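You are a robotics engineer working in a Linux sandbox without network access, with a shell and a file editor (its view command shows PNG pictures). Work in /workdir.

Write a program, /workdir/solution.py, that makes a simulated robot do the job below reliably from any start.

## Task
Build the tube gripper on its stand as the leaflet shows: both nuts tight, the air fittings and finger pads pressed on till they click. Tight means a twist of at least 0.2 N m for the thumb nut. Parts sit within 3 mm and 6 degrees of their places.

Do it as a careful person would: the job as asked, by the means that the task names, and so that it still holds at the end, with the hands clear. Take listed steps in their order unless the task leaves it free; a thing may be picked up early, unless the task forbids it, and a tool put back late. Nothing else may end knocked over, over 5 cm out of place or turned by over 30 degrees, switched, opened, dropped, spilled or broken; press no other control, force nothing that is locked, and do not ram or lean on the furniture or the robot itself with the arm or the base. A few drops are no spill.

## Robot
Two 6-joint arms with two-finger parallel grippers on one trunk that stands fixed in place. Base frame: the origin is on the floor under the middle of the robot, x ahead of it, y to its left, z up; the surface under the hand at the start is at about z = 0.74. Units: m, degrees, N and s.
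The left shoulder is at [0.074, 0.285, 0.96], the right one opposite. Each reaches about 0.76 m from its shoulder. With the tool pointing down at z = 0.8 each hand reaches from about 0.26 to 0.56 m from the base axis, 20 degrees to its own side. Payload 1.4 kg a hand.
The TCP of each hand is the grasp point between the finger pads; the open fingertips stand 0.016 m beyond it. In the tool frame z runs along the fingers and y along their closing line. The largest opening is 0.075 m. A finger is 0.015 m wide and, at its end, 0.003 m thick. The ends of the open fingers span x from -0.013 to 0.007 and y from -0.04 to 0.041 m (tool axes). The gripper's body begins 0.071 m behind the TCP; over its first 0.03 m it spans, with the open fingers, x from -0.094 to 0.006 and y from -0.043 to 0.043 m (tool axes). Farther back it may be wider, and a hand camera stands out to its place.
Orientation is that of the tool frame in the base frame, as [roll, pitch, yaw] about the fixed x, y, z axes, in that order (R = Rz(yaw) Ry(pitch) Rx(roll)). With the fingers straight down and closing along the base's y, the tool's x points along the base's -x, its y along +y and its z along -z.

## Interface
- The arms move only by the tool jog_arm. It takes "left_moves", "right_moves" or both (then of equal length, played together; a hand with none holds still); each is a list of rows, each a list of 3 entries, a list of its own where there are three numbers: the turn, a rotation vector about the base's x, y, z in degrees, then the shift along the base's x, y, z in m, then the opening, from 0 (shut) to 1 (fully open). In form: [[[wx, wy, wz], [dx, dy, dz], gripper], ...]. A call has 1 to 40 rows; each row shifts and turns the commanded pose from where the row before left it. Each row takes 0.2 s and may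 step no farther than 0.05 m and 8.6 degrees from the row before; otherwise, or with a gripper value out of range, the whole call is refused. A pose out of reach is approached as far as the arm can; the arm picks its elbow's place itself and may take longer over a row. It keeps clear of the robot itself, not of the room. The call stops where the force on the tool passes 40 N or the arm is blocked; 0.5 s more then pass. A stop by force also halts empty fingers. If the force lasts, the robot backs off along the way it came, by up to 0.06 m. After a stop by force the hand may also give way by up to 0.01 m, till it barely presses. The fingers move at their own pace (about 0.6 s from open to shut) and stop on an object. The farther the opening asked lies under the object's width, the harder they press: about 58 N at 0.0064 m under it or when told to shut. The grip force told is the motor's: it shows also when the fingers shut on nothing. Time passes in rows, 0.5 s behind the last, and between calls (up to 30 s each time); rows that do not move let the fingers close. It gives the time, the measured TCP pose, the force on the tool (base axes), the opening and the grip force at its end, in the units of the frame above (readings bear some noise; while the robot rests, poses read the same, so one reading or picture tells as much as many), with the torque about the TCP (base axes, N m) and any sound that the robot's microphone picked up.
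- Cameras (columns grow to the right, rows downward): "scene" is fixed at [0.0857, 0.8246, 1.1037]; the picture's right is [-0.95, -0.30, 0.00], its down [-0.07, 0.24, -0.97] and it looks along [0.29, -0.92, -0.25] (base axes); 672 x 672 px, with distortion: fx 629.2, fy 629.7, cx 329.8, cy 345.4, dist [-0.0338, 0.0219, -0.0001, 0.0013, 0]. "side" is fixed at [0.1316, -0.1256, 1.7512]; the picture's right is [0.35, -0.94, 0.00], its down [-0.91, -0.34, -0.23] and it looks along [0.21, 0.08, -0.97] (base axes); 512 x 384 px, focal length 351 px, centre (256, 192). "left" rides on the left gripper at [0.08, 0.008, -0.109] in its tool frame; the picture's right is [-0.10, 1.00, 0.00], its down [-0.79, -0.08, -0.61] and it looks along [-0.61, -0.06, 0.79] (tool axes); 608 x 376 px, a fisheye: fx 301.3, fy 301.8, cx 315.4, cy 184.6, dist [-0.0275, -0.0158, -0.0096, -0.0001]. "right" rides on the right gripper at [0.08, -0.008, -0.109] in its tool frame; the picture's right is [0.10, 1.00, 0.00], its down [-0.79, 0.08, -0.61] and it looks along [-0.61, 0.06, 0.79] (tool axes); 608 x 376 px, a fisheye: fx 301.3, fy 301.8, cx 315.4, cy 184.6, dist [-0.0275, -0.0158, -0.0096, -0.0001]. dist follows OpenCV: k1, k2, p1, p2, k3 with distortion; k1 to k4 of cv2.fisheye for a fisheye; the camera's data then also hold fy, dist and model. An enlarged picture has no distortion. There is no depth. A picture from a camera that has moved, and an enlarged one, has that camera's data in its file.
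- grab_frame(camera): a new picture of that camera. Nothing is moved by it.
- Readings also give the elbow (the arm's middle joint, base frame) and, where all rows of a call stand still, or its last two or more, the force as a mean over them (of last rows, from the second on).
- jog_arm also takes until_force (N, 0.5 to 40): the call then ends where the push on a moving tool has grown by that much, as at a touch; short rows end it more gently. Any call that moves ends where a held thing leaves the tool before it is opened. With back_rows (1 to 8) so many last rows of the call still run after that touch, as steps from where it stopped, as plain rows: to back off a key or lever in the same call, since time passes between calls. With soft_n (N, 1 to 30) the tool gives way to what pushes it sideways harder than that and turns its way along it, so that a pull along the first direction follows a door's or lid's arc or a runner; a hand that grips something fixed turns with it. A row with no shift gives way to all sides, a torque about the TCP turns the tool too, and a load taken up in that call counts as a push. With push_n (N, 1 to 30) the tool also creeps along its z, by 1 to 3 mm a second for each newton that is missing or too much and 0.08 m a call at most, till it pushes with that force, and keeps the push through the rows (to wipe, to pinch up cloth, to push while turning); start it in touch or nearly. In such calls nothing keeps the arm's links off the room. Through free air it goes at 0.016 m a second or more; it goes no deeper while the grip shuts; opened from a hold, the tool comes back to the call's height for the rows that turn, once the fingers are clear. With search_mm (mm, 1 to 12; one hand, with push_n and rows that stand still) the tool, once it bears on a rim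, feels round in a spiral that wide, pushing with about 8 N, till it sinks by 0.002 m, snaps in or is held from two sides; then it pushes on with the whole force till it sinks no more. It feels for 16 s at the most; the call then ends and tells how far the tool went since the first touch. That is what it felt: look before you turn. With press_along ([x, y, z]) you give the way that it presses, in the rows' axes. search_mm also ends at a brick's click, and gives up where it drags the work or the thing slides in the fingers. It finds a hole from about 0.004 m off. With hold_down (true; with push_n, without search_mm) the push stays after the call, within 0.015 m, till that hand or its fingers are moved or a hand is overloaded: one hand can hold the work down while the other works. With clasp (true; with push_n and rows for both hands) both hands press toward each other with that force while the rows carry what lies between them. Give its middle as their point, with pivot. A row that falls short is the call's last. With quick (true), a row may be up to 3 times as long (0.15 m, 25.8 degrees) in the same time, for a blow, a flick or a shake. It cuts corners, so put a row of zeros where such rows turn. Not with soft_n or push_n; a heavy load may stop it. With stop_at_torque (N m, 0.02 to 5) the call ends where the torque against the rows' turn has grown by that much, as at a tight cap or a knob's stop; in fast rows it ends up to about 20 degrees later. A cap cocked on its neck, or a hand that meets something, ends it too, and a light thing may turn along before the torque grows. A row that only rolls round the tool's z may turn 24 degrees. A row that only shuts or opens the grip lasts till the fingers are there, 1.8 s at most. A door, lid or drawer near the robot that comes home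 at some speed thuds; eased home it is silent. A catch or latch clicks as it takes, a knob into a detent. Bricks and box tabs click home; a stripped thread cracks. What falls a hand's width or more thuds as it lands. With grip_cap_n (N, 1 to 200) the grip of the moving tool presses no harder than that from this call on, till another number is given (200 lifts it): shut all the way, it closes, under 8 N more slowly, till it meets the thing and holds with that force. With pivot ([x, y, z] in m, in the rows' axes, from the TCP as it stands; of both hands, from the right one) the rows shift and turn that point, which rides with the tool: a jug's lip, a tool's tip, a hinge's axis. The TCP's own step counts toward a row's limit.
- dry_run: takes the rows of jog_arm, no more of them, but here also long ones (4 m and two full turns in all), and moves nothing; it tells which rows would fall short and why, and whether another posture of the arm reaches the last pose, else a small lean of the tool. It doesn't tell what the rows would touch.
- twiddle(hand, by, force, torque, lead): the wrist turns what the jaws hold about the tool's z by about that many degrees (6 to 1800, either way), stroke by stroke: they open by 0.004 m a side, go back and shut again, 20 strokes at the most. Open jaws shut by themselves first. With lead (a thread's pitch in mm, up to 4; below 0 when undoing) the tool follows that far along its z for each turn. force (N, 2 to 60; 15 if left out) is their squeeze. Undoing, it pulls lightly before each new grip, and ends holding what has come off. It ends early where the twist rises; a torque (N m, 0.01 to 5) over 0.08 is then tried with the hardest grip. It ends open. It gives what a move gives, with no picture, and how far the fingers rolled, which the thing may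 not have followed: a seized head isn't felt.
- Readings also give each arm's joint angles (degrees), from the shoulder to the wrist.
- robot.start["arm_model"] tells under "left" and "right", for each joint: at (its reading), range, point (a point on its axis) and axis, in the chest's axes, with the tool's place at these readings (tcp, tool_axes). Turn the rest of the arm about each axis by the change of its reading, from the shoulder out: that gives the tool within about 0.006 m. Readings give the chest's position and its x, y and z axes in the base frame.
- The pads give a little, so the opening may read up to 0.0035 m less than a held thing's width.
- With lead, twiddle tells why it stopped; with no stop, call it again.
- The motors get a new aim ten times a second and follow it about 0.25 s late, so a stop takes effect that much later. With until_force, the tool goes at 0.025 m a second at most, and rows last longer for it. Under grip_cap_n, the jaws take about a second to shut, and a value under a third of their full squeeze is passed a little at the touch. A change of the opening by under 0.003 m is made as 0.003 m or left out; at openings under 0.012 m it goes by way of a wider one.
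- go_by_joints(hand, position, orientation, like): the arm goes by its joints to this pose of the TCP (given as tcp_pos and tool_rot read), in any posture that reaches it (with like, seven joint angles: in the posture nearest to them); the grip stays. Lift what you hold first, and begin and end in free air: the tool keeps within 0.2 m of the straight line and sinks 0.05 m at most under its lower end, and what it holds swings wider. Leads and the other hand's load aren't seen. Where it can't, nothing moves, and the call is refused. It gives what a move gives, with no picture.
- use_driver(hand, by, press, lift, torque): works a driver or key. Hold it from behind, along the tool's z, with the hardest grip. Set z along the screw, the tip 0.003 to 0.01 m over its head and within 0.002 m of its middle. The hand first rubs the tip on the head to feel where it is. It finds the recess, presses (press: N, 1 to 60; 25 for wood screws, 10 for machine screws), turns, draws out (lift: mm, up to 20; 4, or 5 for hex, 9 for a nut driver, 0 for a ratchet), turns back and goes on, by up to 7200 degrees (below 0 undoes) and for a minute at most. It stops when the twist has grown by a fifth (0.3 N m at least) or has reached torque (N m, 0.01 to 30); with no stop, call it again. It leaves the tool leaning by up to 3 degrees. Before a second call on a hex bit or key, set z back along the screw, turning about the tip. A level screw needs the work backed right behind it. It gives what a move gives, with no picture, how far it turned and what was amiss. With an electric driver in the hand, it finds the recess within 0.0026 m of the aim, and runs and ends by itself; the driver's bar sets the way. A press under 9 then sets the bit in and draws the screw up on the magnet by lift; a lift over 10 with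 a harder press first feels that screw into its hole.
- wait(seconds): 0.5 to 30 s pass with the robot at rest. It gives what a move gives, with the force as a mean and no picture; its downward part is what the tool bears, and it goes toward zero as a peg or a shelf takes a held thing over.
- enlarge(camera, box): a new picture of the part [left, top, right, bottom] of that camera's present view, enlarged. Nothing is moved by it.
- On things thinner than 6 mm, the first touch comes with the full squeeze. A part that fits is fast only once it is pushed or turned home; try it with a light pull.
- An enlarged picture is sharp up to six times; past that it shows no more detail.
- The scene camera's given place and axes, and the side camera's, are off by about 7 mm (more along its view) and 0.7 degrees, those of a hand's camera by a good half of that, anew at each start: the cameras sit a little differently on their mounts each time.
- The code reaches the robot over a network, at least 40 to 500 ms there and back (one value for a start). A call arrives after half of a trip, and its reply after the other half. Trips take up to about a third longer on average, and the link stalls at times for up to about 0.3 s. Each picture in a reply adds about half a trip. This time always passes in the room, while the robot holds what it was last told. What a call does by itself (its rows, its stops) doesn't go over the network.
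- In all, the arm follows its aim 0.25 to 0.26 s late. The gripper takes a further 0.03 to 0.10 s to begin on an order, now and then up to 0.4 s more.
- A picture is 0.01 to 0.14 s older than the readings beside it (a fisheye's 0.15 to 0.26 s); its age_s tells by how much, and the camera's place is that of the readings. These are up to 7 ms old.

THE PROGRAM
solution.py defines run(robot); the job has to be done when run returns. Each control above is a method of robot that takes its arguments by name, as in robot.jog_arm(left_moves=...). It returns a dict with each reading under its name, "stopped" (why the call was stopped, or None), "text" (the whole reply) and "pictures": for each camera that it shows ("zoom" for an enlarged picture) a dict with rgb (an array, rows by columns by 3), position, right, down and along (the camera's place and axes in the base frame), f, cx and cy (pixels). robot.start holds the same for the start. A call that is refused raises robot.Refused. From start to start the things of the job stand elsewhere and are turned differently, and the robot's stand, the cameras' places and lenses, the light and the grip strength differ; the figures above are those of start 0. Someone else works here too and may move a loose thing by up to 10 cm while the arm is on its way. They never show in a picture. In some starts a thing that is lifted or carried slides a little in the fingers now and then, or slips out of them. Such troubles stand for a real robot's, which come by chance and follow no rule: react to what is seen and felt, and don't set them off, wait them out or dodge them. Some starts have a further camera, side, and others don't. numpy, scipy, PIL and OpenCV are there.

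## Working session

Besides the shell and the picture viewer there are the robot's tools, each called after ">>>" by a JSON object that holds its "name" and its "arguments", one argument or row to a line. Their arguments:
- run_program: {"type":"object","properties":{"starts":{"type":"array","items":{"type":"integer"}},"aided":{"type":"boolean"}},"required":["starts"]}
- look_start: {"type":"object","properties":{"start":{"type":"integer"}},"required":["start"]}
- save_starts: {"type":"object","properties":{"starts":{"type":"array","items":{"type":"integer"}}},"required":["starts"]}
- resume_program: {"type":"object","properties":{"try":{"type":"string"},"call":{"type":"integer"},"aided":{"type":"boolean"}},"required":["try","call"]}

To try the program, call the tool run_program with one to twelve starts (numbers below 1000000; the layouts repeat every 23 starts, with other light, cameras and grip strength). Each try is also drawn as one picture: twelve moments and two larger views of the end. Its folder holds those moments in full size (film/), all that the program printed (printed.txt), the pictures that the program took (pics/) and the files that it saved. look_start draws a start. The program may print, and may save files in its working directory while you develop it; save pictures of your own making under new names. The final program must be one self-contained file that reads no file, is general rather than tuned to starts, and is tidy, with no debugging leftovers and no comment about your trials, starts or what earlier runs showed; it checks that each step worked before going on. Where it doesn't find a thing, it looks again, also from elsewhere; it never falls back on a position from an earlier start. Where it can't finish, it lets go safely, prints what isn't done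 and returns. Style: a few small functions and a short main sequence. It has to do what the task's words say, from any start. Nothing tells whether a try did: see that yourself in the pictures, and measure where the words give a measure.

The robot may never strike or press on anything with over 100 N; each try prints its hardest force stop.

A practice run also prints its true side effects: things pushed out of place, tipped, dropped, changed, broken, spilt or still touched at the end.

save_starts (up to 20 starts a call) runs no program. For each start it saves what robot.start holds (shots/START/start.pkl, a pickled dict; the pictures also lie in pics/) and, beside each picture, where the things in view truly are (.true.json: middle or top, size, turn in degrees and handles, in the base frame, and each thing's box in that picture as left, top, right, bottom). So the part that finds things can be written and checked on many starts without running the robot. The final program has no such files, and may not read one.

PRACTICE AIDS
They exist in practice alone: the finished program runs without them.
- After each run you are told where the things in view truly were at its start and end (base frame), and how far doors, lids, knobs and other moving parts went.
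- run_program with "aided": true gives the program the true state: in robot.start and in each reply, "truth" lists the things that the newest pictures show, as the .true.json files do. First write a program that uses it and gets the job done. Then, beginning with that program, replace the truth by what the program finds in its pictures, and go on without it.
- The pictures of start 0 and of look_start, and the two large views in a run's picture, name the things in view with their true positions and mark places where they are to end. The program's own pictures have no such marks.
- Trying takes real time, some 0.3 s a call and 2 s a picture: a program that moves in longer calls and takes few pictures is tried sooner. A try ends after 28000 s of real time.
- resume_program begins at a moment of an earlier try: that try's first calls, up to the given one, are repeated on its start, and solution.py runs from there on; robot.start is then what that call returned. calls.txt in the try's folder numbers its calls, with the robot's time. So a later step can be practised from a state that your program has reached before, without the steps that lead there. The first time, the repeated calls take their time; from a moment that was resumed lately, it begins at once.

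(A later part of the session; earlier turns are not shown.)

```bash
cd /workdir && cat src/d_vision.py src/e_find.py
```

```text
# ---------------------------------------------------------------- seeing

def ramp(value, zero, one):
    return np.clip((value - zero) / (one - zero), 0, 1)


def tones(rgb, board):
    """Redness, blueness and lightness, as logarithms relative to the colour of the board."""
    r, g, b = np.moveaxis(np.log((rgb + 8) / (board + 8)), -1, 0)
    return r - g, b - g, (r + g + b) / 3


def colours(rgb, board):
    """How well pixels agree with each of the kit's colours."""
    red, blue, light = tones(rgb, board)
    plain = ramp(abs(red + 0.1), 0.3, 0.2) * ramp(abs(blue - 0.15), 0.35, 0.25)
    brass = ramp(blue, -0.1, -0.35) * ramp(red, 0.45, 0.3)
    return np.array([0 * red, plain * ramp(blue, 0.05, 0.18), plain * ramp(light, -0.2, -0.6), brass, brass,
                     ramp(red, 0.3, 0.45) * ramp(blue, -0.08, -0.2), ramp(red, 0.2, 0.4) * ramp(blue, -0.18, -0.06),
                     ramp(blue, 0.38, 0.55)])


class View:
    """An enlarged picture of a hand camera, with the arm's state when it was taken."""

    def __init__(self, picture, arm):
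        self.rgb = cv2.GaussianBlur(picture["rgb"].astype(np.float32), (0, 0), 0.9)
        self.f, self.centre = picture["f"], np.array([picture["cx"], picture["cy"]]) - 0.5
        self.arm, self.q, self.width = arm, arm.q.copy(), arm.width
        self.locate()

    def locate(self):
        self.tool = self.arm.tool(self.q)
        self.camera = self.tool @ self.arm.mount
        self.eye, self.layers = self.camera[:3, 3], {}
        self.hand = [planes - [0, 0, 0, 1.2] for planes in hand(round(self.width)).planes_at(self.tool)[:-3]]

    def pixels(self, points):
        c = (points - self.eye) @ self.camera[:3, :3]
        return self.centre + self.f * c[..., :2] / c[..., 2:].clip(1)

    def points(self, pixels, z):
        """Where the rays of pixels meet the height z."""
        rays = np.c_[pixels - self.centre, np.full(len(pixels), self.f)] @ self.camera[:3, :3].T
        return self.eye + rays * ((z - self.eye[2]) / rays[:, 2].clip(max=-1))[:, None]

    def zoom(self, point):
        """Pixels to a millimetre at that point."""
        return self.f / max(20, (point - self.eye) @ self.camera[:3, 2])

    def frames(self, points):
        return (abs(self.pixels(points) / self.rgb.shape[1::-1] - 0.5) < 0.49).all(1)

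    def shows(self, points, blockers=()):
        inside = self.frames(points)
        inside[inside] = ~hidden(self.hand + list(blockers), points[inside], self.eye)
        return inside

    def sample(self, pixels):
        return cv2.remap(self.rgb, pixels.astype(np.float32), None, cv2.INTER_LINEAR, borderMode=cv2.BORDER_REPLICATE)

    def maps(self, scale):
        """The shrunken picture as maps from 0 to 255: one for each colour, then edges of eight directions."""
        if scale not in self.layers:
            small = cv2.resize(self.rgb, None, fx=1 / scale, fy=1 / scale, interpolation=cv2.INTER_AREA)
            level = 8 * (small.mean(2, keepdims=True) + 30)
            gx, gy = cv2.Sobel(small, -1, 1, 0) / level, cv2.Sobel(small, -1, 0, 1) / level
            cos, sin = (gx * gx - gy * gy).sum(2), 2 * (gx * gy).sum(2)
            strength, turn = 1 - 1 / (1 + np.hypot(cos, sin) / 0.02 ** 2), np.arctan2(sin, cos)
            edges = [cv2.GaussianBlur(strength * np.cos(turn - k * np.pi / 4).clip(0) ** 2, (0, 0), 0.7)
                     for k in range(8)]
            stack = np.uint8(255 * np.concatenate([colours(small, self.arm.board_colour), edges]))
            self.layers[scale] = np.pad(stack, ((0, 0), (40, 40), (40, 40)))
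        return self.layers[scale]


def outline(view, shape, T, blockers, most=700):
    """The edge points that the view shows: in the shape's frame, as pixels, with their normals and lengths there."""
    points, along, first, second = np.hsplit(shape.edges, 4)
    sight = place(inv(T), view.eye[None]) - points
    a, b = (sight * first).sum(1) > 0, (sight * second).sum(1) > 0
    rounded = abs((first * second).sum(1) - 0.95) < 0.0495
    keep = np.flatnonzero(np.where(rounded, a ^ b, a | b) & view.frames(place(T, points)))
    skip = 1 + len(keep) // most
    keep = keep[::skip][view.shows(place(T, points[keep[::skip]]), shape.planes_at(T) + list(blockers))]
    pixels = view.pixels(place(T, points[keep]))
    tangent = view.pixels(place(T, points[keep] + along[keep])) - pixels
    return points[keep], pixels, unit(tangent[:, ::-1] * [-1, 1]), norm(tangent, axis=1) * shape.step * skip


def patches(view, shape, T, blockers, most=120):
    """Pixels at which the view should show the shape's coloured faces, and those colours."""
    points, normals, colour = place(T, shape.faces[:, :3]), shape.faces[:, 3:6] @ T[:3, :3].T, shape.faces[:, 6]
    area = np.cumsum((unit(view.eye - points) * normals).sum(1).clip(0) * (colour != ANY) * view.frames(points))
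    keep = np.searchsorted(area, np.linspace(0, area[-1], most + 2)[1:-1] if area[-1] else [])
    keep = keep[view.shows(points[keep], shape.planes_at(T) + list(blockers))]
    return view.pixels(points[keep]), colour[keep].astype(int)


def slide(view, shape, T, reach, blockers=(), grain=1.0):
    """Shifts a pose across the view, by up to reach, to where edges and colours match best. Gives match and pose."""
    _, pixels, normals, lengths = outline(view, shape, T, blockers, 200)
    if len(pixels) < 12:
        return 0, T
    zoom = view.zoom(place(T, shape.middle[None])[0])
    scale = int(2 ** np.clip(max(round(np.log2(zoom * grain)), np.ceil(np.log2(zoom * reach / 38))), 0, 4))
    r = min(39, int(reach * zoom / scale) + 1)
    windows = np.lib.stride_tricks.sliding_window_view(view.maps(scale), (2 * r + 1,) * 2, (1, 2))

    def match(pixels, layers, weights):
        u, v = ((pixels + 0.5) // scale).astype(int).T + 40 - r
        return np.tensordot(np.float32(weights / (255 * weights.sum() + 1e-9)), windows[layers, v, u], 1)

    spots, colour = patches(view, shape, T, blockers, 60)
    total = match(pixels, 8 + np.round(heading(normals) / 22.5).astype(int) % 8, lengths)
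    total += 0.5 * match(spots, colour, np.ones(len(spots)))
    _, best, _, spot = cv2.minMaxLoc(total)
    return best, at(*view.camera[:3, :2] @ (np.array(spot) - r) * scale / zoom) @ T


def seek_edges(view, pixels, normals, reach):
    """For each pixel, the offset to the likeliest edge along its normal and how clear that edge is."""
    steps = np.arange(-reach - 2, reach + 3)
    line = pixels[:, None] + steps[:, None] * normals[:, None]
    profile = sum(view.sample(line + side * normals[:, None, ::-1] * [-1, 1]) for side in (-1.5, 0, 1.5)) / 3
    slope = norm(profile[:, 2:] - profile[:, :-2], axis=2) / 2
    contrast = slope[:, 1:-1] / (profile[:, 2:-2].mean(2) + 30)
    peaks = (slope[:, 1:-1] >= slope[:, 2:]) & (slope[:, 1:-1] >= slope[:, :-2])
    merit = peaks * (contrast.clip(max=0.06) + 0.1 * contrast) * np.exp(-(steps[2:-2] / reach) ** 2)
    i, j = np.arange(len(pixels)), merit.argmax(1)
    a, b, c = slope[i, j], slope[i, j + 1], slope[i, j + 2]
    offset = steps[j + 2] + np.clip((a - c) / (2 * (a - 2 * b + c) - 1e-9), -0.5, 0.5)
    return offset, peaks[i, j] * ramp(contrast[i, j], 0.008, 0.03)


Fit = collections.namedtuple("Fit", "merit support colour T cov")


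def refine(view, shape, T, prior, cov, blockers=(), reaches=(8, 5, 3, 2)):
    """Fits a shape's pose to the edges in a view, from T, given a prior pose and its covariance."""
    trust = inv(cov)
    for reach in reaches:
        points, pixels, normals, lengths = outline(view, shape, T, blockers)
        if len(points) < 12:
            return Fit(-1e9, 0, 0, prior, cov)
        offset, clear = seek_edges(view, pixels, normals, reach)
        relative = inv(view.camera) @ T
        c = place(relative, points)
        push = view.f / c[:, 2:] * np.c_[normals, -(normals * c[:, :2]).sum(1) / c[:, 2]] @ relative[:3, :3]
        J, step, pull = np.c_[np.radians(np.cross(points, push)), push], np.zeros(6), trust @ gap(T, prior)
        share = lengths * min(1 / 8, 80 / lengths.sum())
        for _ in range(6):
            weight = share * clear / (1 + ((offset - J @ step) / (0.25 * reach + 0.3)) ** 2)
            total = J.T * weight @ J + trust
            step = solve(total, J.T * weight @ offset + pull)
        T = T @ nudge(step)
    zoom = view.zoom(place(T, shape.middle[None])[0])
    support = np.average(clear * np.exp(-((offset - J @ step) / max(1, 0.3 * zoom)) ** 2), weights=lengths)
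    spots, colour = patches(view, shape, T, blockers)
    agreement = 1
    if len(spots):
        agreement = colours(view.sample(spots[None])[0], view.arm.board_colour)[colour, np.arange(len(spots))].mean()
    return Fit((support + 0.5 * agreement - 0.7) * lengths.sum() / zoom, support, agreement, T, inv(total))


def spread(turn, shift):
    """The covariance of a pose that is known to within a turn and a shift."""
    return np.diag(np.r_[turn * np.ones(3), shift * np.ones(3)] ** 2)


# ---------------------------------------------------------------- finding things

Kind = collections.namedtuple("Kind", "colour size support rests spins weight")
UPRIGHT, INVERTED, ON_FACE, ON_SIDE = (0, 0, 0), (0, 180, 0), (0, 90, 0), (90, 0, 0)
FITTING_RESTS = ((ON_FACE, 360), ((0, 103, 0), 360), (INVERTED, 1))

# The colour that gives a part away and the size of that patch, the edge support that a true match reaches, the
# ways it may rest (a tilt, and the range of headings that differ), how often it repeats round z, and its weight.
KINDS = {
    "stand": Kind(YELLOW, 50, 0.45, ((UPRIGHT, 360),), 1, 0),
    "body": Kind(ANY, 70, 0.45, ((UPRIGHT, 360), ((44, 0, 0), 360), ((-51, 0, 0), 360)), 1, 5),
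    "spacer": Kind(BLUE, 70, 0.5, ((UPRIGHT, 360),), 1, 2.5),
    "red fitting": Kind(RED, 13, 0.4, FITTING_RESTS, 24, 0),
    "blue fitting": Kind(BLUE, 13, 0.4, FITTING_RESTS, 24, 0),
    "pad": Kind(ORANGE, 18, 0.4, ((UPRIGHT, 180), (INVERTED, 180), (ON_FACE, 360), (ON_SIDE, 360)), 2, 0),
    "nut": Kind(GOLD, 20, 0.4, ((UPRIGHT, 1), (INVERTED, 1), *(((0, t, 0), 360) for t in (25, 50, 70, 90))), 24, 0),
    "sensor": Kind(YELLOW, 8, 0.45, ((UPRIGHT, 180), (ON_FACE, 360), (ON_SIDE, 360)), 2, 0),
    "finger": Kind(BLACK, 18, 0.5, ((UPRIGHT, 180), (ON_FACE, 180), (ON_SIDE, 180)), 2, 0),
    "dowel": Kind(ANY, 8, 0.45, ((UPRIGHT, 1), (ON_FACE, 180)), 24, 0),
}


class Thing:
    def __init__(self, kind, T):
        self.kind, self.T, self.shape = kind, T, SHAPES[kind]

    def middle(self, T=None):
        return place(self.T if T is None else T, self.shape.middle[None])[0]

    def planes(self):
        return self.shape.planes_at(self.T)


def planes_of(things):
    return [planes for thing in things for planes in thing.planes()]


def blockers_of(view, things, point, radius):
    """The solids of those things that may stand between the view and a ball round the point."""
    near = []
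    for thing in things:
        way, offset = unit(view.eye - point), thing.middle() - point
        if norm(offset - way * max(0, offset @ way)) < radius + thing.shape.radius:
            near.append(thing)
    return planes_of(near)


@functools.cache
def rests(kind):
    """For each way in which a thing may lie, its poses by heading: touching z = 0, with its middle on the z axis."""
    shape, step = SHAPES[kind], 8 if SHAPES[kind].radius > 50 else 15
    ways = [spin(Z, np.arange(0, span, step)) @ pose(tilt) @ at(*-shape.middle) for tilt, span in KINDS[kind].rests]
    return [at(z=-place(turns, shape.corners)[..., 2].min(1)) @ turns for turns in ways]


def alike(shape, A, B):
    """Whether two poses are turned the same, but for the shape's symmetry."""
    a, b = ((shape.corners - shape.middle) @ T[:3, :3].T for T in (A, B))
    return norm(a[:, None] - b, axis=2).min(1).max() < 0.18 * shape.radius


def free_pixels(view, things):
    """The half-size picture's pixels that neither the hand nor known things, nor the board's rim, account for."""
    mask = np.ones(np.array(view.rgb.shape[:2]) // 2, np.uint8)
    pieces = [place(view.tool, corners) for corners, _ in hand(round(view.width)).solids[:-3]]
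    for thing in things:
        solids = [place(thing.T, corners) for corners, _ in thing.shape.solids]
        pieces += solids[1:] if thing.kind == "board" else solids
    for corners in pieces:
        if ((corners - view.eye) @ view.camera[:3, 2] > 5).all():
            cv2.fillConvexPoly(mask, cv2.convexHull(np.int32(view.pixels(corners) / 2)), 0)
    return cv2.erode(mask, np.ones((5, 5), np.uint8))


def seeds(view, kind, things):
    """Pixels near which something unaccounted for might be of this kind, each with its strength."""
    maps = view.maps(2)[:, 40:-40, 40:-40] / np.float32(255)
    colour, size = KINDS[kind][:2]
    edges = maps[8:] * free_pixels(view, things)
    size *= view.zoom(view.points(np.array([view.rgb.shape[1::-1]]) / 2, BOARD)[0]) / 2
    if colour == ANY:
        blurred = np.array([cv2.GaussianBlur(layer, (0, 0), size / 2) for layer in edges])
        cue = 6 * np.sqrt(blurred[:4] * blurred[4:]).max(0)
    else:
        cue = cv2.GaussianBlur(maps[colour] * free_pixels(view, things), (0, 0), size / 2.5)
    peaks = (cue == cv2.dilate(cue, np.ones((int(size) | 1,) * 2, np.uint8))) & (cue > 0.13)
    return [(cue[v, u], np.array([u, v]) * 2 + 0.5) for v, u in np.argwhere(peaks)]


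def telling(kind):
    """The middle of the faces whose colour gives a kind away."""
    faces, colour = SHAPES[kind].faces, KINDS[kind].colour
    return faces[(faces[:, 6] == colour) | (colour == ANY), :3].mean(0)


def identify(view, kind, pixel, floor, blockers):
    """The fits of a kind, in the ways it may rest on the floor, that best explain the view round a pixel."""
    shape, guesses = SHAPES[kind], []
    reach, grain = max(0.5 * KINDS[kind].size + 6, shape.radius - 45), min(2.5, 0.4 + shape.radius / 40)
    for turns in rests(kind):
        anchors = place(turns, telling(kind)[None])[:, 0]
        poses = at(*(view.points(pixel[None], floor + anchors[0, 2]) - anchors).T) @ turns
        guesses += sorted((slide(view, shape, T, reach, blockers, grain) for T in poses), key=lambda pair: -pair[0])[:4]
    if shape.radius > 50:
        guesses = [slide(view, shape, T @ spin(Z, turn), 12, blockers, 1.5) for _, T in guesses for turn in (-6, -2, 2, 6)]
    guesses = sorted(guesses, key=by_first)[:-13:-1]
    fits = [refine(view, shape, T, T, spread(6, 5), blockers) for match, T in guesses if match > 0.8 * guesses[0][0]]
    return sorted(fits, key=lambda fit: -fit.merit)


def plausible(kind, fit, stricter=0):
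    return fit.support > KINDS[kind].support + stricter and fit.colour > 0.35


def find_board(views, blockers):
    """The board's pose, from where the views show its colour rather than the table's, and then from its edges."""
    grid = np.stack(np.meshgrid(np.arange(4, 600, 6.0), np.arange(4, 600, 6.0)), -1).reshape(-1, 2)
    points = np.vstack([view.points(grid, BOARD) for view in views])
    red, blue, light = np.hstack([tones(view.sample(grid[None])[0], view.arm.board_colour) for view in views])
    vote = ((abs(blue) < 0.06) * 1.0 - (abs(blue - 0.15) < 0.06)) * (abs(red + 0.04) < 0.09) * (light > -0.5)
    best, bins = (-np.inf, None), [np.arange(-1000, 1000, 5)] * 2
    for yaw in np.arange(-105, -75):
        x, y, _ = place(spin(Z, -yaw), points).T
        cells = np.histogram2d(x, y, bins, weights=vote)[0] / (np.histogram2d(x, y, bins)[0] + 0.1)
        _, score, _, (j, i) = cv2.minMaxLoc(cv2.blur(cells, (65, 121)))
        best = max(best, (score, spin(Z, yaw) @ at(5 * i - 997.5, 5 * j - 997.5, BOARD)), key=by_first)
    T, cov = best[1], spread([0.1, 0.1, 1.5], [6, 6, 0.5])
    for reaches, view in itertools.product(((12, 8, 5), (5, 3, 2)), views):
        fit = refine(view, SHAPES["board"], T, T, cov + spread([0.01, 0.01, 0.1], [0.7, 0.7, 0.1]), blockers, reaches)
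        if fit.support > 0.4:
            T, cov = fit.T, fit.cov
    return at(*T[:2, 3], BOARD) @ spin(Z, heading(T[:3, 0]))
```

```bash
cd /workdir && cat src/f_arm.py src/g_space.py
```

```text
# ---------------------------------------------------------------- the arms

class Arm:
    """One arm: what it reads, what it was last told, what it holds, and the corrections found by calibration."""

    def __init__(self, robot, side):
        self.robot, self.side, self.sign = robot, side, 1 if side == "left" else -1
        self.base, self.rest = np.array([60, 300 * self.sign, 960]), np.array([50 * self.sign, -12, 108, 72, 0, 0])
        self.offset, self.board_colour = np.zeros(6), np.array([130, 120, 95])
        self.load, self.hold, self.clarity, self.source = None, None, 0, None
        self.opening, self.adrift, self.clicks = 75, False, 0
        self.read(robot.start)
        self.relax()
        self.told, picture = self.tool(self.q), robot.start["pictures"][side]
        axes = Rotation.from_matrix(np.c_[picture["right"], picture["down"], picture["along"]])
        self.mount = inv(self.tool(self.q)) @ pose(axes.as_rotvec(degrees=True), 1000 * np.array(picture["position"]))

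    def read(self, reply):
        turn = Rotation.from_euler("xyz", reply[self.side + "_tool_rot"], degrees=True).as_rotvec(degrees=True)
        self.q = joints(self.base, pose(turn, 1000 * np.array(reply[self.side + "_tcp_pos"])))
        self.width = 1000 * reply[self.side + "_width"]
        self.clicks += any(sound in str(reply.get("heard")) for sound in ("snap", "click"))
        if self.load:
            self.load.T = self.tool(self.q) @ self.hold
        return reply

    def relax(self):
        """Makes the pose that the arm has got to the one that it is meant to have."""
        self.goal, self.bias = self.q, np.zeros(6)

    def tool(self, q):
        return frames(self.base, q + self.offset)[-1]

    def reach(self, T):
        return joints(self.base, T) - self.offset

    def strain(self, q, point, force, twist):
        """How far the soft joints give to a force at a point and a twist."""
        chain = np.array(frames(self.base, q + self.offset))
        axes = (chain[:6, :3, :3] @ AXES[..., None])[..., 0]
        return (axes * (np.cross(point - chain[:6, :3, 3], force) + twist)).sum(1) / STIFFNESS

    def command(self, q, force=(0, 0, 0), twist=(0, 0, 0)):
        """What the joints must be told so that at q they carry the load and exert a force and a twist with it."""
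        point = self.load.middle(self.tool(q) @ self.hold) if self.load else self.tool(q)[:3, 3]
        force = force + Z * (KINDS[self.load.kind].weight if self.load else 0)
        return np.clip(q + self.bias + self.strain(q, point, force, twist), LOW + [0, 0, 14, 0, 0, 0], HIGH)

    def under_load(self):
        """The tool's pose while it pushes on something: the links bend a little beyond what the joints read."""
        return self.tool(self.q - 0.08 * (joints(self.base, self.told) - self.command(self.q)))

    def anchor(self):
        """In free air, makes sure again of what the joints are told."""
        reply = self.read(self.robot.wait(seconds=0.5))
        self.told, self.adrift = frames(self.base, self.q)[-1], False
        self.read(self.robot.go_by_joints(hand=self.side, position=reply[self.side + "_tcp_pos"],
                                          orientation=reply[self.side + "_tool_rot"], like=reply[self.side + "_joint angles"]))

    def row(self, q):
        """The row that leads on to a command. It is rounded here as the robot would, so that no error adds up."""
        T = frames(self.base, q)[-1]
        turn = Rotation.from_matrix(T[:3, :3] @ self.told[:3, :3].T).as_rotvec(degrees=True).round(2)
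        shift = ((T - self.told)[:3, 3] / 1000).round(4)
        self.told = pose(turn, self.told[:3, 3] + 1000 * shift) @ at(*-self.told[:3, 3]) @ self.told
        return [turn.tolist(), shift.tolist(), self.opening / 75]

    def drive(self, *commands, pace=40):
        """Runs through commands: joint angles, at pace mm a row, or an opening. Gives the last reply."""
        if any(np.isnan(command).any() for command in commands):
            raise Trouble(f"a pose is beyond the {self.side} arm's reach")
        rows, last = [], joints(self.base, self.told)
        for command in commands:
            if np.ndim(command) == 0:
                self.opening = min(command, 75)
                rows.append([[0, 0, 0], [0, 0, 0], self.opening / 75])
            else:
                poses = frames(self.base, np.linspace(last, command, 11))[-1]
                turn, shift = 10 * norm(gap(poses[:-1], poses[1:]).reshape(-1, 2, 3), axis=2).max(0)
                rows += map(self.row, np.linspace(last, command, 2 + int(max(turn / 8.3, shift / pace)))[1:])
                last = command
        for i in range(0, len(rows), 40):
            reply = self.read(self.robot.jog_arm(**{self.side + "_moves": rows[i:i + 40]}))
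            if reply["stopped"]:
                self.told, self.adrift = frames(self.base, self.q)[-1], True
                self.relax()
                raise Stopped(f"the {self.side} arm stopped: {reply['stopped']}")
        return reply

    def glide(self, T, pace=20, force=(0, 0, 0)):
        """Moves the tool straight to a pose."""
        start = self.tool(self.goal)
        way = gap(start, T)
        shares = np.linspace(0, 1, 2 + int(norm(way[3:]) / pace))[1:, None]
        path = self.reach(start @ nudge(shares * way))
        commands = [self.command(q, share * force) for q, share in zip(path, shares)]
        if not np.isnan(path).any():
            self.goal = path[-1]
        return self.drive(*commands, pace=max(pace, 12))

    def settle(self, T, within, tries=5):
        """Moves to a pose in free air and works off what friction and sag leave."""
        self.glide(T)
        for _ in range(tries):
            error = (T - self.tool(self.q))[:3, 3] * [1, 1, 0.6]
            if norm(error) < within:
                break
            self.bias = np.clip(self.bias + 0.8 * (self.goal - self.q), -3, 3)
            self.drive(self.command(self.goal))

    def shoot(self, point, radius):
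        """A view of the ball round a point, taken at rest."""
        self.read(self.robot.wait(seconds=0.5))
        seen = place(inv(self.tool(self.q) @ self.mount), point[None])[0]
        u, v = np.clip([315, 185] + 297 * np.radians(angle(seen, Z)) * unit(seen[:2]), 40, [568, 336])
        half = np.clip(297 * np.arctan(radius / norm(seen)), 40, min(150, u, 608 - u))
        box = [int(u - half), int(v - min(half, v, 376 - v)), int(u + half), int(v + min(half, v, 376 - v))]
        return View(self.robot.enlarge(camera=self.side, box=box)["pictures"]["zoom"], self)


# ---------------------------------------------------------------- free space

def cells(points):
    """The rows and columns of the 2 mm grid that covers the table."""
    return (points[..., 0] * 0.5 + 50.5).astype(int).clip(0, 549), (points[..., 1] * 0.5 + 400.5).astype(int).clip(0, 799)


@functools.cache
def hand_points(width):
    """Points on the hand: closely spaced ones near the fingertips, and coarser ones on the rest."""
    solids = hand(width).solids
    shapes = Shape(solids[:4], step=3.5), Shape(solids[4:], step=9)
    return [np.float32(np.vstack([shape.corners, shape.edges[:, :3], shape.faces[:, :3]])) for shape in shapes]


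class Relief:
    """The height of whatever is topmost, all over the table."""

    def __init__(self, things, least=TABLE):
        self.maps = {0: np.full((550, 800), least, np.float32)}
        for thing in things:
            for (corners, _), planes in zip(thing.shape.solids, thing.planes()):
                rows, columns = cells(place(thing.T, corners))
                window = np.s_[rows.min():rows.max() + 1, columns.min():columns.max() + 1]
                ground = 2.0 * np.moveaxis(np.mgrid[window], 0, -1) - [100, 800]
                slope = planes[:, 2] + 1e-9
                levels = -(ground @ planes[:, :2].T + planes[:, 3]) / slope
                top, bottom = levels[..., slope > 0].min(-1), levels[..., slope < 0].max(-1)
                self.maps[0][window] = np.maximum(self.maps[0][window], np.where(top > bottom, top, 0))

    def height(self, points, margin=0):
        """The greatest height within the margin of each point; the least one for a margin below zero."""
        if margin not in self.maps:
            disc = cv2.getStructuringElement(cv2.MORPH_ELLIPSE, (abs(margin) | 1,) * 2)
            self.maps[margin] = (cv2.dilate if margin > 0 else cv2.erode)(self.maps[0], disc)
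        return self.maps[margin][cells(points)]

    def headroom(self, T, points, margin=0):
        """For each pose, how far the points could sink."""
        parts = (place(np.float32(T[i:i + 100]), np.float32(points)) for i in range(0, len(T), 100))
        return np.concatenate([[]] + [(part[..., 2] - self.height(part, margin)).min(1) for part in parts])

    def clears(self, T, width, margin, above=0):
        """For each tool pose, whether the hand keeps that margin sideways and that height above things."""
        tips, rest = hand_points(round(width))
        free = np.ones(len(T), bool)
        for points, more in ((tips[:32], 0), (rest[::8], 4), (tips, 0), (rest, 4)):
            free[free] = self.headroom(T[free], points, margin + more) > above + more
        return free


def free(arm, relief, T, margin):
    """For each tool pose, whether the hand and its load keep the margin from everything."""
    fine = relief.clears(T, max(arm.width, arm.opening), margin, margin)
    return fine & (relief.headroom(T @ arm.hold, arm.load.shape.edges[::3, :3], margin) > margin) if arm.load else fine


def route(arm, relief, goal):
    """Joint poses that lead to the goal, with the arm raised at the shoulder as far as need be."""
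    raises = sorted(itertools.product((0, 5, 11, 19, 30), repeat=2), key=sum)
    for margin, (first, last) in itertools.product((16, 8, 2), raises):
        stops = np.array([arm.goal, arm.goal, goal, goal]) - np.outer([0, first, last, 0], np.eye(6)[1])
        path = arm.tool(np.linspace(stops[1], stops[2], 3 + int(abs(stops[2] - stops[1]).max() / 3)))
        if free(arm, relief, path, margin).all():
            return [stop for stop, used in zip(stops[1:], (first, last, True)) if used]
    raise Trouble(f"the {arm.side} arm has no free way")


class Bench:
    """The two arms, the things that are known to be on the table, and how many steps are done."""

    def __init__(self, robot):
        self.arms = [Arm(robot, side) for side in ("left", "right")]
        self.things, self.done, self.failures = [Thing("robot", np.eye(4))], 0, 0
        self.unknown, self.sought, self.phantoms, self.dice = 870, None, [], np.random.default_rng(0)

    def all(self, kind):
        return [thing for thing in self.things if thing.kind == kind]

    def one(self, kind):
        return self.all(kind)[0]

    def without(self, *things):
        return [thing for thing in self.things if thing not in things]

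    def relief(self, *without):
        """The relief of all that is not in a hand, and no lower than what may stand about unseen."""
        return Relief(self.without(*without, *(arm.load for arm in self.arms)), self.unknown)

    def wanted(self, kind):
        return sum(step.kind == kind for step in STEPS[self.done:])

    def travel(self, arm, goal, opening=None):
        """Takes an arm to a joint pose in free air, with the other one out of its way."""
        for other in self.arms:
            if other is not arm and abs(other.goal - other.rest).max() > 5:
                self.swing(other, other.rest)
        self.swing(arm, goal, opening)

    def swing(self, arm, goal, opening=None):
        if np.isnan(goal).any():
            raise Trouble(f"a pose is beyond the {arm.side} arm's reach")
        if arm.adrift:
            arm.anchor()
        arm.opening = arm.opening if opening is None else opening
        stops, arm.bias = route(arm, self.relief(), goal), np.zeros(6)
        arm.drive(*map(arm.command, stops), pace=30 if arm.load else 45)
        arm.goal = goal
```

```bash
cd /workdir && cat src/h_look.py src/i_plan.py
```

```text
# ---------------------------------------------------------------- looking round

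def look(bench, point, radius, distance, azimuth=0, slant=20, arms=None):
    """A view of a point past shut fingers, from as near that azimuth and slant as an arm gets."""
    azimuths, slants, factors = np.reshape(np.meshgrid(range(-100, 101, 10), range(3, 76, 8), (0.85, 1, 1.2, 1.5, 1.9)), (3, -1))
    relief, options = bench.relief(), []
    others = [planes for planes in planes_of(bench.things) if outside([planes], point) > 3]
    for arm in arms or [arm for arm in bench.arms if not arm.load]:
        T = downward(heading(point - arm.base) + azimuths, slants - 19)
        eyes = point - (distance * factors)[:, None] * (T[:, :3, :3] @ unit(np.array([-0.33, 0, 0.94])))
        T[:, :3, 3] = eyes - T[:, :3, :3] @ arm.mount[:3, 3]
        q = arm.reach(T)
        cost = (0.5 * abs(azimuths - azimuth) + abs(slants - slant) + 60 * abs(factors - 1)
                + 0.08 * abs(q - arm.goal).sum(1) + 60 * hidden(others, eyes, point))
        fine = np.flatnonzero((leeway(q) > 5) & (T[:, 1, 3] * arm.sign > -160))
        fine = fine[np.argsort(cost[fine])[:400]]
        options += [(cost[i], arm, q[i]) for i in fine[relief.clears(T[fine], 0, 16, 20)]]
    if not options:
        raise Trouble("no camera gets a view")
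    _, arm, q = min(options, key=by_first)
    bench.travel(arm, q, 0)
    return arm.shoot(point, radius)


def fit_mount(bench, arm):
    """Finds how the camera sits on the hand from where it sees the fingertips."""
    bench.travel(arm, arm.reach(at(340, 400 * arm.sign, 985) @ downward(20 * arm.sign)))
    T, cov = np.eye(4), spread(0.3, 3.5)
    for opening in (75, 26):
        arm.drive(opening, opening)
        view = arm.shoot(arm.tool(arm.q)[:3, 3], 62)
        view.camera, view.eye, view.hand = arm.mount, arm.mount[:3, 3], []
        shape = fingertips(arm.width)
        start = slide(view, shape, T, 10 if opening == 75 else 2)[1]
        fit = refine(view, shape, start, T, cov, (), (12, 8, 5, 3, 2))
        if fit.support > 0.3:
            T, cov = fit.T, fit.cov + spread(0.01, 0.2)
    arm.mount = inv(T) @ arm.mount


class Calibration:
    """Solves for the joints' offsets, the cameras' mounts and the landmarks' poses from sightings of the landmarks."""

    def __init__(self, arms):
        self.arms, self.mounts = arms, np.array([arm.mount for arm in arms])
        self.sightings, self.marks, self.guesses = {}, [], []
        self.doubts = [1.3, 0.7, 0.7, 1.7, 1.3, 3, *[0.3] * 6] * 2

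    def add(self, mark, doubts):
        self.marks.append(mark)
        self.guesses.append(mark.T)
        self.doubts += doubts

    def sight(self, views, mark, reach, cov):
        for view in views:
            view.locate()
            fit = match(view, mark, [other for other in self.marks if other is not mark], reach, cov)
            if fit.support > 0.45 and fit.merit > 40:
                self.sightings[view, mark] = inv(view.camera) @ fit.T, fit.cov
                self.adjust()
        for view in views:
            view.locate()

    def adjust(self):
        seen, covs = zip(*self.sightings.values())
        arms, marks = np.array([(self.arms.index(view.arm), self.marks.index(mark)) for view, mark in self.sightings]).T
        bases, q = np.array([self.arms[i].base for i in arms]).T, np.array([view.q for view, _ in self.sightings])

        def misfit(x):
            own, poses = x[:24].reshape(2, 12)[arms], self.guesses @ nudge(x[24:].reshape(-1, 6))
            return gap(np.array(seen), inv(frames(bases, q + own[:, :6])[-1] @ nudge(own[:, 6:]) @ self.mounts[arms]) @ poses[marks])

        x, prior = np.zeros(len(self.doubts)), np.array(self.doubts) ** -2.0
        for round_ in range(5):
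            errors = misfit(x)
            J = np.stack([misfit(x + step) - errors for step in np.eye(len(x)) / 1e3], -1) * 1e3
            total, pull = np.diag(prior), -prior * x
            for arm, error, rows, cov in zip(arms, errors, J, covs):
                play = 0.1 * rows[:, 12 * arm:12 * arm + 6]
                weight = inv(cov + play @ play.T)
                weight /= 1 + (round_ > 1) * (error @ weight @ error) / 15
                total, pull = total + rows.T @ weight @ rows, pull - rows.T @ weight @ error
            x += solve(total, pull)
        for arm, mount, own in zip(self.arms, self.mounts, x[:24].reshape(2, 12)):
            arm.offset, arm.mount = own[:6], nudge(own[6:]) @ mount
        for mark, guess, step in zip(self.marks, self.guesses, x[24:].reshape(-1, 6)):
            mark.T = guess @ nudge(step)


def spot_stand(views, things):
    """The stand's pose from the view that shows it best."""
    fits = []
    for view in views:
        for _, pixel in sorted(seeds(view, "stand", things), key=lambda seed: -seed[0])[:2]:
            fits += [fit for fit in identify(view, "stand", pixel, BOARD + 3, ()) if plausible("stand", fit)]
    if not fits:
        raise Trouble("the stand is not to be seen")
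    T = max(fits, key=by_merit).T
    return at(*T[:2, 3], BOARD + 31) @ spin(Z, heading(T[:3, 0]))


def orbit(bench, arm, point):
    angles = (80, 20, 300), (50, 45, 280), (0, 50, 330), (-50, 45, 280), (-80, 20, 300)
    return [look(bench, point, 135, distance, azimuth, slant, [arm]) for azimuth, slant, distance in angles]


def sample_board(arm, views, stand):
    """Takes the board's colour, as this arm's camera shows it, from round the stand."""
    around = place(stand.T, ring(1, -31, corners=90) * [270, 200, 1] - 10 * Y)
    rgb = np.vstack([view.sample(view.pixels(around)[None])[0][view.shows(around)] for view in views if view.arm is arm])
    warmth = rgb[:, 0] / (rgb[:, 2] + 1)
    arm.board_colour = np.median(rgb[warmth > np.percentile(warmth, 40)], 0)


def calibrate(bench):
    """Finds the stand and the board, and calibrates both arms and their cameras on them."""
    left, right = bench.arms
    views = []
    for arm, sides in ((left, (390, 160)), (right, (-170, 50))):
        fit_mount(bench, arm)
        views += [look(bench, np.array([460, y, BOARD]), 260, 400, arms=[arm]) for y in sides]
        arm.board_colour = np.median(views[-1].rgb.reshape(-1, 3), 0)
    stand, calibration = Thing("stand", spot_stand(views, [])), Calibration(bench.arms)
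    calibration.add(stand, [1, 1.5, 5, 20, 20, 1.5])
    views += orbit(bench, right, stand.middle()) + orbit(bench, left, stand.middle())
    for reach in (35, 6):
        calibration.sight(views, stand, reach, spread(5, 20))
    for arm in bench.arms:
        sample_board(arm, views, stand)
    board = Thing("board", find_board(views[:4], stand.planes()))
    calibration.add(board, [0.05, 0.05, 2, 10, 10, 0.2])
    views += orbit(bench, right, place(board.T, np.array([[200, 50, 0]]))[0])
    for reach in (8, 3):
        calibration.sight(views, board, reach, spread(1, 6))
    if min(sum(view.arm is arm for view, _ in calibration.sightings) for arm in bench.arms) < 5:
        raise Trouble("the arms could not be calibrated")
    bench.things += [board, Thing("neighbours", board.T), stand]


def match(view, thing, others, reach, cov):
    """Fits a thing that should be within reach of where it is thought to be."""
    shape, blockers = thing.shape, blockers_of(view, others, thing.middle(), thing.shape.radius + reach)
    grain = min(2.5, 0.3 + reach / 15)
    turns = (0, -4, 4) if reach > 20 else (0,)
    starts = [slide(view, shape, thing.T @ spin(Z, turn), reach, blockers, grain)[1] for turn in turns] + [thing.T]
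    return max((refine(view, shape, T, thing.T, cov, blockers) for T in starts), key=by_merit)


def seat(bench, thing, view):
    """Moves a loose thing along the line of sight till it rests on what is under it."""
    relief, way = bench.relief(thing), unit(thing.middle() - view.eye)
    above = relief.headroom(thing.T[None], thing.shape.edges[:, :3], -4)[0]
    if abs(above) < 5:
        thing.T = at(*way * above / max(0.6, -way[2])) @ thing.T


def sweep(bench, attempt=0):
    """Views that cover the board and the table round it."""
    board, shift = bench.one("board").T, 25 * attempt
    spots = [(x + shift, y - shift / 2, 0) for x, ys in zip((-260, -90, 80, 250), itertools.cycle(((-90, 130), (130, -90))))
             for y in ys]
    return [look(bench, point, 135, 330, (0, 50, -50)[attempt % 3]) for point in place(board, np.array(spots))]


def on_table(bench, point):
    x, y, _ = place(inv(bench.one("board").T), point[None])[0]
    return abs(x) < 420 and -195 < y < 270


def candidates(bench, kind, views):
    """Things of a kind that the views may show and that are not known yet, the likeliest first."""
    floor = Relief(bench.all("board"))
    found = [(2, Thing(kind, bench.one("board").T @ at(x, 35))) for x in (135, 180) if kind == "sensor"]
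    cues = [(cue, view, pixel, view.points(pixel[None], BOARD + 10)[0])
            for view in views for cue, pixel in seeds(view, kind, bench.things)]
    cues = sorted((cue for cue in cues if on_table(bench, cue[3])), key=lambda cue: -cue[0])
    for _, view, pixel, point in cues[:40 if kind == "dowel" else 8]:
        if not any(score > 0.9 and hidden(thing.planes(), view.points(pixel[None], 700), view.eye, 3)[0]
                   for score, thing in found):
            fits = identify(view, kind, pixel, min(floor.height(point), BOARD), blockers_of(view, bench.things, point, 40))
            if fits and plausible(kind, fits[0]):
                thing = Thing(kind, fits[0].T)
                found.append((fits[0].support + 0.3 * fits[0].colour - doubt(view, thing, bench.things), thing))
    return [thing for _, thing in sorted(found, key=lambda pair: -pair[0])]


def doubt(view, thing, things):
    """What speaks against a match: that part of it is out of the picture, or that it lies in clutter."""
    corners = place(thing.T, thing.shape.corners)
    hull, zoom = cv2.convexHull(np.int32(view.pixels(corners) / 2)), view.zoom(thing.middle()) / 2
    band = np.zeros(np.array(view.rgb.shape[:2]) // 2, np.uint8)
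    cv2.polylines(band, [hull], True, 1, int(18 * zoom))
    cv2.polylines(band, [hull], True, 0, int(5 * zoom))
    cv2.fillConvexPoly(band, hull, 0)
    edges = view.maps(2)[8:, 40:-40, 40:-40].max(0) * free_pixels(view, things) / 255
    return (1 - view.shows(corners).mean()) + (edges * band).sum() / (band.sum() + 1)


def inspect(bench, thing):
    """Looks closely at a supposed thing, from more sides till it is clear how it lies. Tells whether it is there."""
    shape, kind, others = thing.shape, thing.kind, bench.without(thing)
    floor, views, poses = min(Relief(bench.all("board")).height(thing.middle()), BOARD), [], [thing.T]
    for azimuth, slant in ((0, 30), (70, 45), (-70, 45)):
        view = look(bench, thing.middle(), shape.radius + 20, 165 + 1.3 * shape.radius, azimuth, slant)
        views.append(view)
        blockers = blockers_of(view, others, thing.middle(), shape.radius + 20)
        pixel = view.pixels(place(thing.T, telling(kind)[None]))[0]
        poses += [fit.T for fit in identify(view, kind, pixel, floor, blockers)[:6]]
        table = [[match(view, Thing(kind, T), others, 5, spread(4, 4)) for view in views] for T in poses]
        merits = [sum(fit.merit for fit in row) for row in table]
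        best = max(table[np.argmax(merits)], key=lambda fit: fit.support)
        if not plausible(kind, best, 0.1):
            return False
        thing.T = best.T
        seat(bench, thing, views[[fit is best for fit in table[np.argmax(merits)]].index(True)])
        rivals = [merit for merit, row in zip(merits, table) if not alike(shape, row[0].T, best.T)]
        if max(merits) > max(rivals, default=0) + 0.2 * best.merit:
            break
    return min(doubt(view, thing, others) for view in views) < 0.4


def gather(bench, kind, views):
    """Adds the things of a kind that the views show and a closer look confirms. Tells whether all are known now."""
    refuted = []
    for thing in candidates(bench, kind, views) if len(bench.all(kind)) < bench.wanted(kind) else ():
        point = thing.middle()
        taken = outside(planes_of(other for other in bench.things if other.kind in KINDS), point) < 2
        misses = sum(other.kind == kind and norm(other.middle() - point) < 12 for other in bench.phantoms)
        if len(bench.all(kind)) < bench.wanted(kind) and not taken and misses < 2 and all(norm(point - old) > 12 for old in refuted):
            refuted.append(point)
            if inspect(bench, thing) and all(norm(thing.middle() - other.middle()) > 7 for other in bench.things):
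                bench.things.append(thing)
    return len(bench.all(kind)) >= bench.wanted(kind)


def survey(bench, needed=("body", "spacer"), near=None):
    """Looks for all parts that are not known: near a point first, then all over till the needed ones are found."""
    for attempt in range(0 if near is None else -1, 5):
        views = [look(bench, near, 135, 330)] if attempt < 0 else sweep(bench, attempt + bench.failures)
        for kind in list(KINDS)[1:]:
            gather(bench, kind, views)
            bench.unknown = TABLE if bench.all("body") else bench.unknown
        if all(bench.all(kind) for kind in needed) and (attempt >= 0 or len(bench.all(needed[0])) == bench.wanted(needed[0])):
            return
    raise Trouble("not to be seen: " + ", ".join(kind for kind in needed if not bench.all(kind)))


# ---------------------------------------------------------------- choosing grips

# Where a part may be gripped: the part's axis along which the fingers close, the width there, the point, and a cost.
FITTING_HOLDS = (("y", 13.3, (0, 0, 29), 0), ("y", 13.3, (0, 0, 35), 2), ("y", 15, (0, 0, 12), 5), ("z", 37.7, (0, 0, 18.8), 7))
HOLDS = {
    "dowel": (("y", 8, (0, 0, 25), 0), ("y", 8, (0, 0, 20), 0.5), ("y", 8, (0, 0, 7), 3), ("z", 32, (0, 0, 16), 5)),
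    "spacer": [("y", 44, (x, 0, 6), abs(x) / 20) for x in (0, -25, 25, -50, 50)],
    "body": (("x", 42, (0, 0, 100), 0), ("x", 42, (0, 0, 87), 0.3), ("y", 29.6, (0, 0, 59), 1.5)),
    "nut": (("y", 25.5, (0, 0, 10.5), 0), ("z", 16, (0, 0, 8), 5)),
    "sensor": (("y", 8, (0, 0, 37), 0), ("x", 10, (0, 0, 37), 0), ("z", 44, (0, 0, 22), 6)),
    "red fitting": FITTING_HOLDS,
    "blue fitting": FITTING_HOLDS,
    "finger": (("y", 20, (0, 0, 24), 0), ("x", 16, (0, 0, 24), 0), ("z", 34, (0, 0, 17), 4)),
    "pad": (("y", 20, (0, 0, 11), 0), ("x", 16, (0, 0, 11), 0), ("z", 20, (0, 0, 10), 3)),
}
CLOSINGS = {"x": (0, 0, 90), "y": (0, 0, 0), "z": (90, 0, 0)}
TOUCHES = ((0, 8, 0), (0, 12, 0.5), (3.5, 13, 1.5), (-4, 13, 1.5))  # x and z on the finger's face, and a cost
ROOMS = ((16, 6, 0), (11, 2, 2), (6, 0, 6))  # opening beyond the width, margin round the hand, and a cost
REGRIP, RISE = 6, 45
Move = collections.namedtuple("Move", "arm grip width opening T release final")


@functools.cache
def grips(kind):
    """The tool's poses in the part's frame, by grip and by the part's symmetry, with each grip's width and cost."""
    spins, rows = KINDS[kind].spins, []
    for (axis, width, point, cost), (x, z, more), lean, flip in itertools.product(
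            HOLDS[kind], TOUCHES, range(-180, 180, 15), (0, 180)):
        if (flip and spins > 1 and axis != "z") or (lean and spins > 2 and axis == "z"):
            continue
        G = at(*point) @ pose(CLOSINGS[axis]) @ spin(Z, flip) @ spin(Y, 180 - lean) @ at(-x, 0, -z)
        points = place(G, np.vstack(hand_points(round(width + 2)))[::2])
        if outside(SHAPES[kind].planes, points).min() > 0 and (kind != "body" or x == 0):
            rows.append((spin(Z, np.arange(spins) * 360 / spins) @ G, width, cost + more))
    return [np.array(column) for column in zip(*rows)]


def rate(arm, relief, kind, poses, leaning, rise=RISE):
    """For each pose of a part and each grip: the cost, the best of the alike grips, and the opening."""
    G, widths, costs = grips(kind)
    slope, down = np.einsum("nj,kvja->ankv", poses[:, 2, :3], G[..., :3, 1:3])
    n, k, v = np.nonzero((down < -0.2) & (abs(slope) < 0.7))
    T = poses[n] @ G[k, v]
    room = np.minimum(leeway(arm.reach(T)), leeway(arm.reach(at(z=rise) @ T)))
    cost = costs[k] + (angle(T[:, :3, 2], -Z) / leaning) ** 2 + (18 - room).clip(0) / 5 + 8 * slope[n, k, v] ** 2
    table, openings = np.full(down.shape, np.inf), np.zeros(down.shape)
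    for width, (more, margin, dearer) in itertools.product(np.unique(widths), ROOMS):
        i = np.flatnonzero((widths[k] == width) & (room > 3) & np.isinf(table[n, k, v]))
        i = i[relief.clears(T[i], width + more, margin)]
        table[n[i], k[i], v[i]], openings[n[i], k[i], v[i]] = cost[i] + dearer, width + more
    best = table.argmin(2)[..., None]
    return table.min(2), best[..., 0], np.take_along_axis(openings, best, 2)[..., 0]


def resting_places(bench, relief, thing):
    """Poses in which a thing could be put down: flat, clear of others and handy for the arms."""
    shape, board = thing.shape, bench.one("board").T
    spots = place(board, np.mgrid[-280:281:10, -140:141:10, 0:1].reshape(3, -1).T)
    spots, chosen = spots[spots[:, 0] > 265], set()
    for margin in (int(shape.radius) + 28, int(0.5 * shape.radius) + 12):
        flat = spots[relief.height(spots, margin) - relief.height(spots, -margin) < 1]
        for handy in ((400, 300), (400, -300), (330, 0), (400, 130), (400, -130)):
            chosen |= {tuple(spot) for spot in flat[np.argsort(norm(flat[:, :2] - handy, axis=1))[:1]]}
        if len(chosen) > 2 and shape.radius < 50:
            break
    spots = np.array(sorted(chosen)).reshape(-1, 3)
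    spots[:, 2] = relief.height(spots)
    turns = np.vstack(rests(thing.kind))
    turns = turns[(abs(turns[:, 2, :3]).max(1) > 0.999) & (heading(turns[:, :3, 0] + turns[:, :3, 2]).round() % 2 == 0)]
    poses = (at(*spots.T)[:, None] @ turns).reshape(-1, 4, 4)
    low = place(poses, shape.edges[::4, :3])
    return poses[(relief.height(low, 8).max(1) - relief.height(low, -4).min(1)) < 1]


def plan(bench, thing, goals, rise, leaning=30):
    """The next move for a thing: to one of the goals, or to a resting place from where another grip gets it there."""
    relief, (G, widths, _) = bench.relief(thing), grips(thing.kind)

    def both(poses, *details):
        return [np.hstack(tables) for tables in zip(*(rate(arm, relief, thing.kind, poses, *details) for arm in bench.arms))]

    here, poses = both(thing.T[None], 50), np.array(goals)
    there = both(poses, leaning, rise)
    total = here[0] + there[0]
    if not total.min() < there[0].min() + REGRIP + 3:
        stages = resting_places(bench, relief, thing)
        if len(stages):
            between, onward = both(stages, 50), there[0].min(0)
            for _ in range(2):
                via = between[0] + REGRIP + (between[0] + onward).min(1, keepdims=True)
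                onward = np.minimum(onward, via.min(0))
            total, poses = np.vstack([total, here[0] + via]), np.vstack([poses, stages])
            there = [np.vstack(pair) for pair in zip(there, between)]
    if np.isinf(total.min()):
        raise Trouble(f"no grip gets the {thing.kind} to its place")
    total += min(bench.failures, 4) * 1.5 * bench.dice.random(total.shape[1])
    n, column = np.unravel_index(total.argmin(), total.shape)
    k = column % len(G)
    grip = G[k, here[1][0, column]]
    return Move(bench.arms[column // len(G)], grip, widths[k], here[2][0, column],
                poses[n] @ G[k, there[1][n, column]] @ inv(grip), there[2][n, column], n < len(goals))
```

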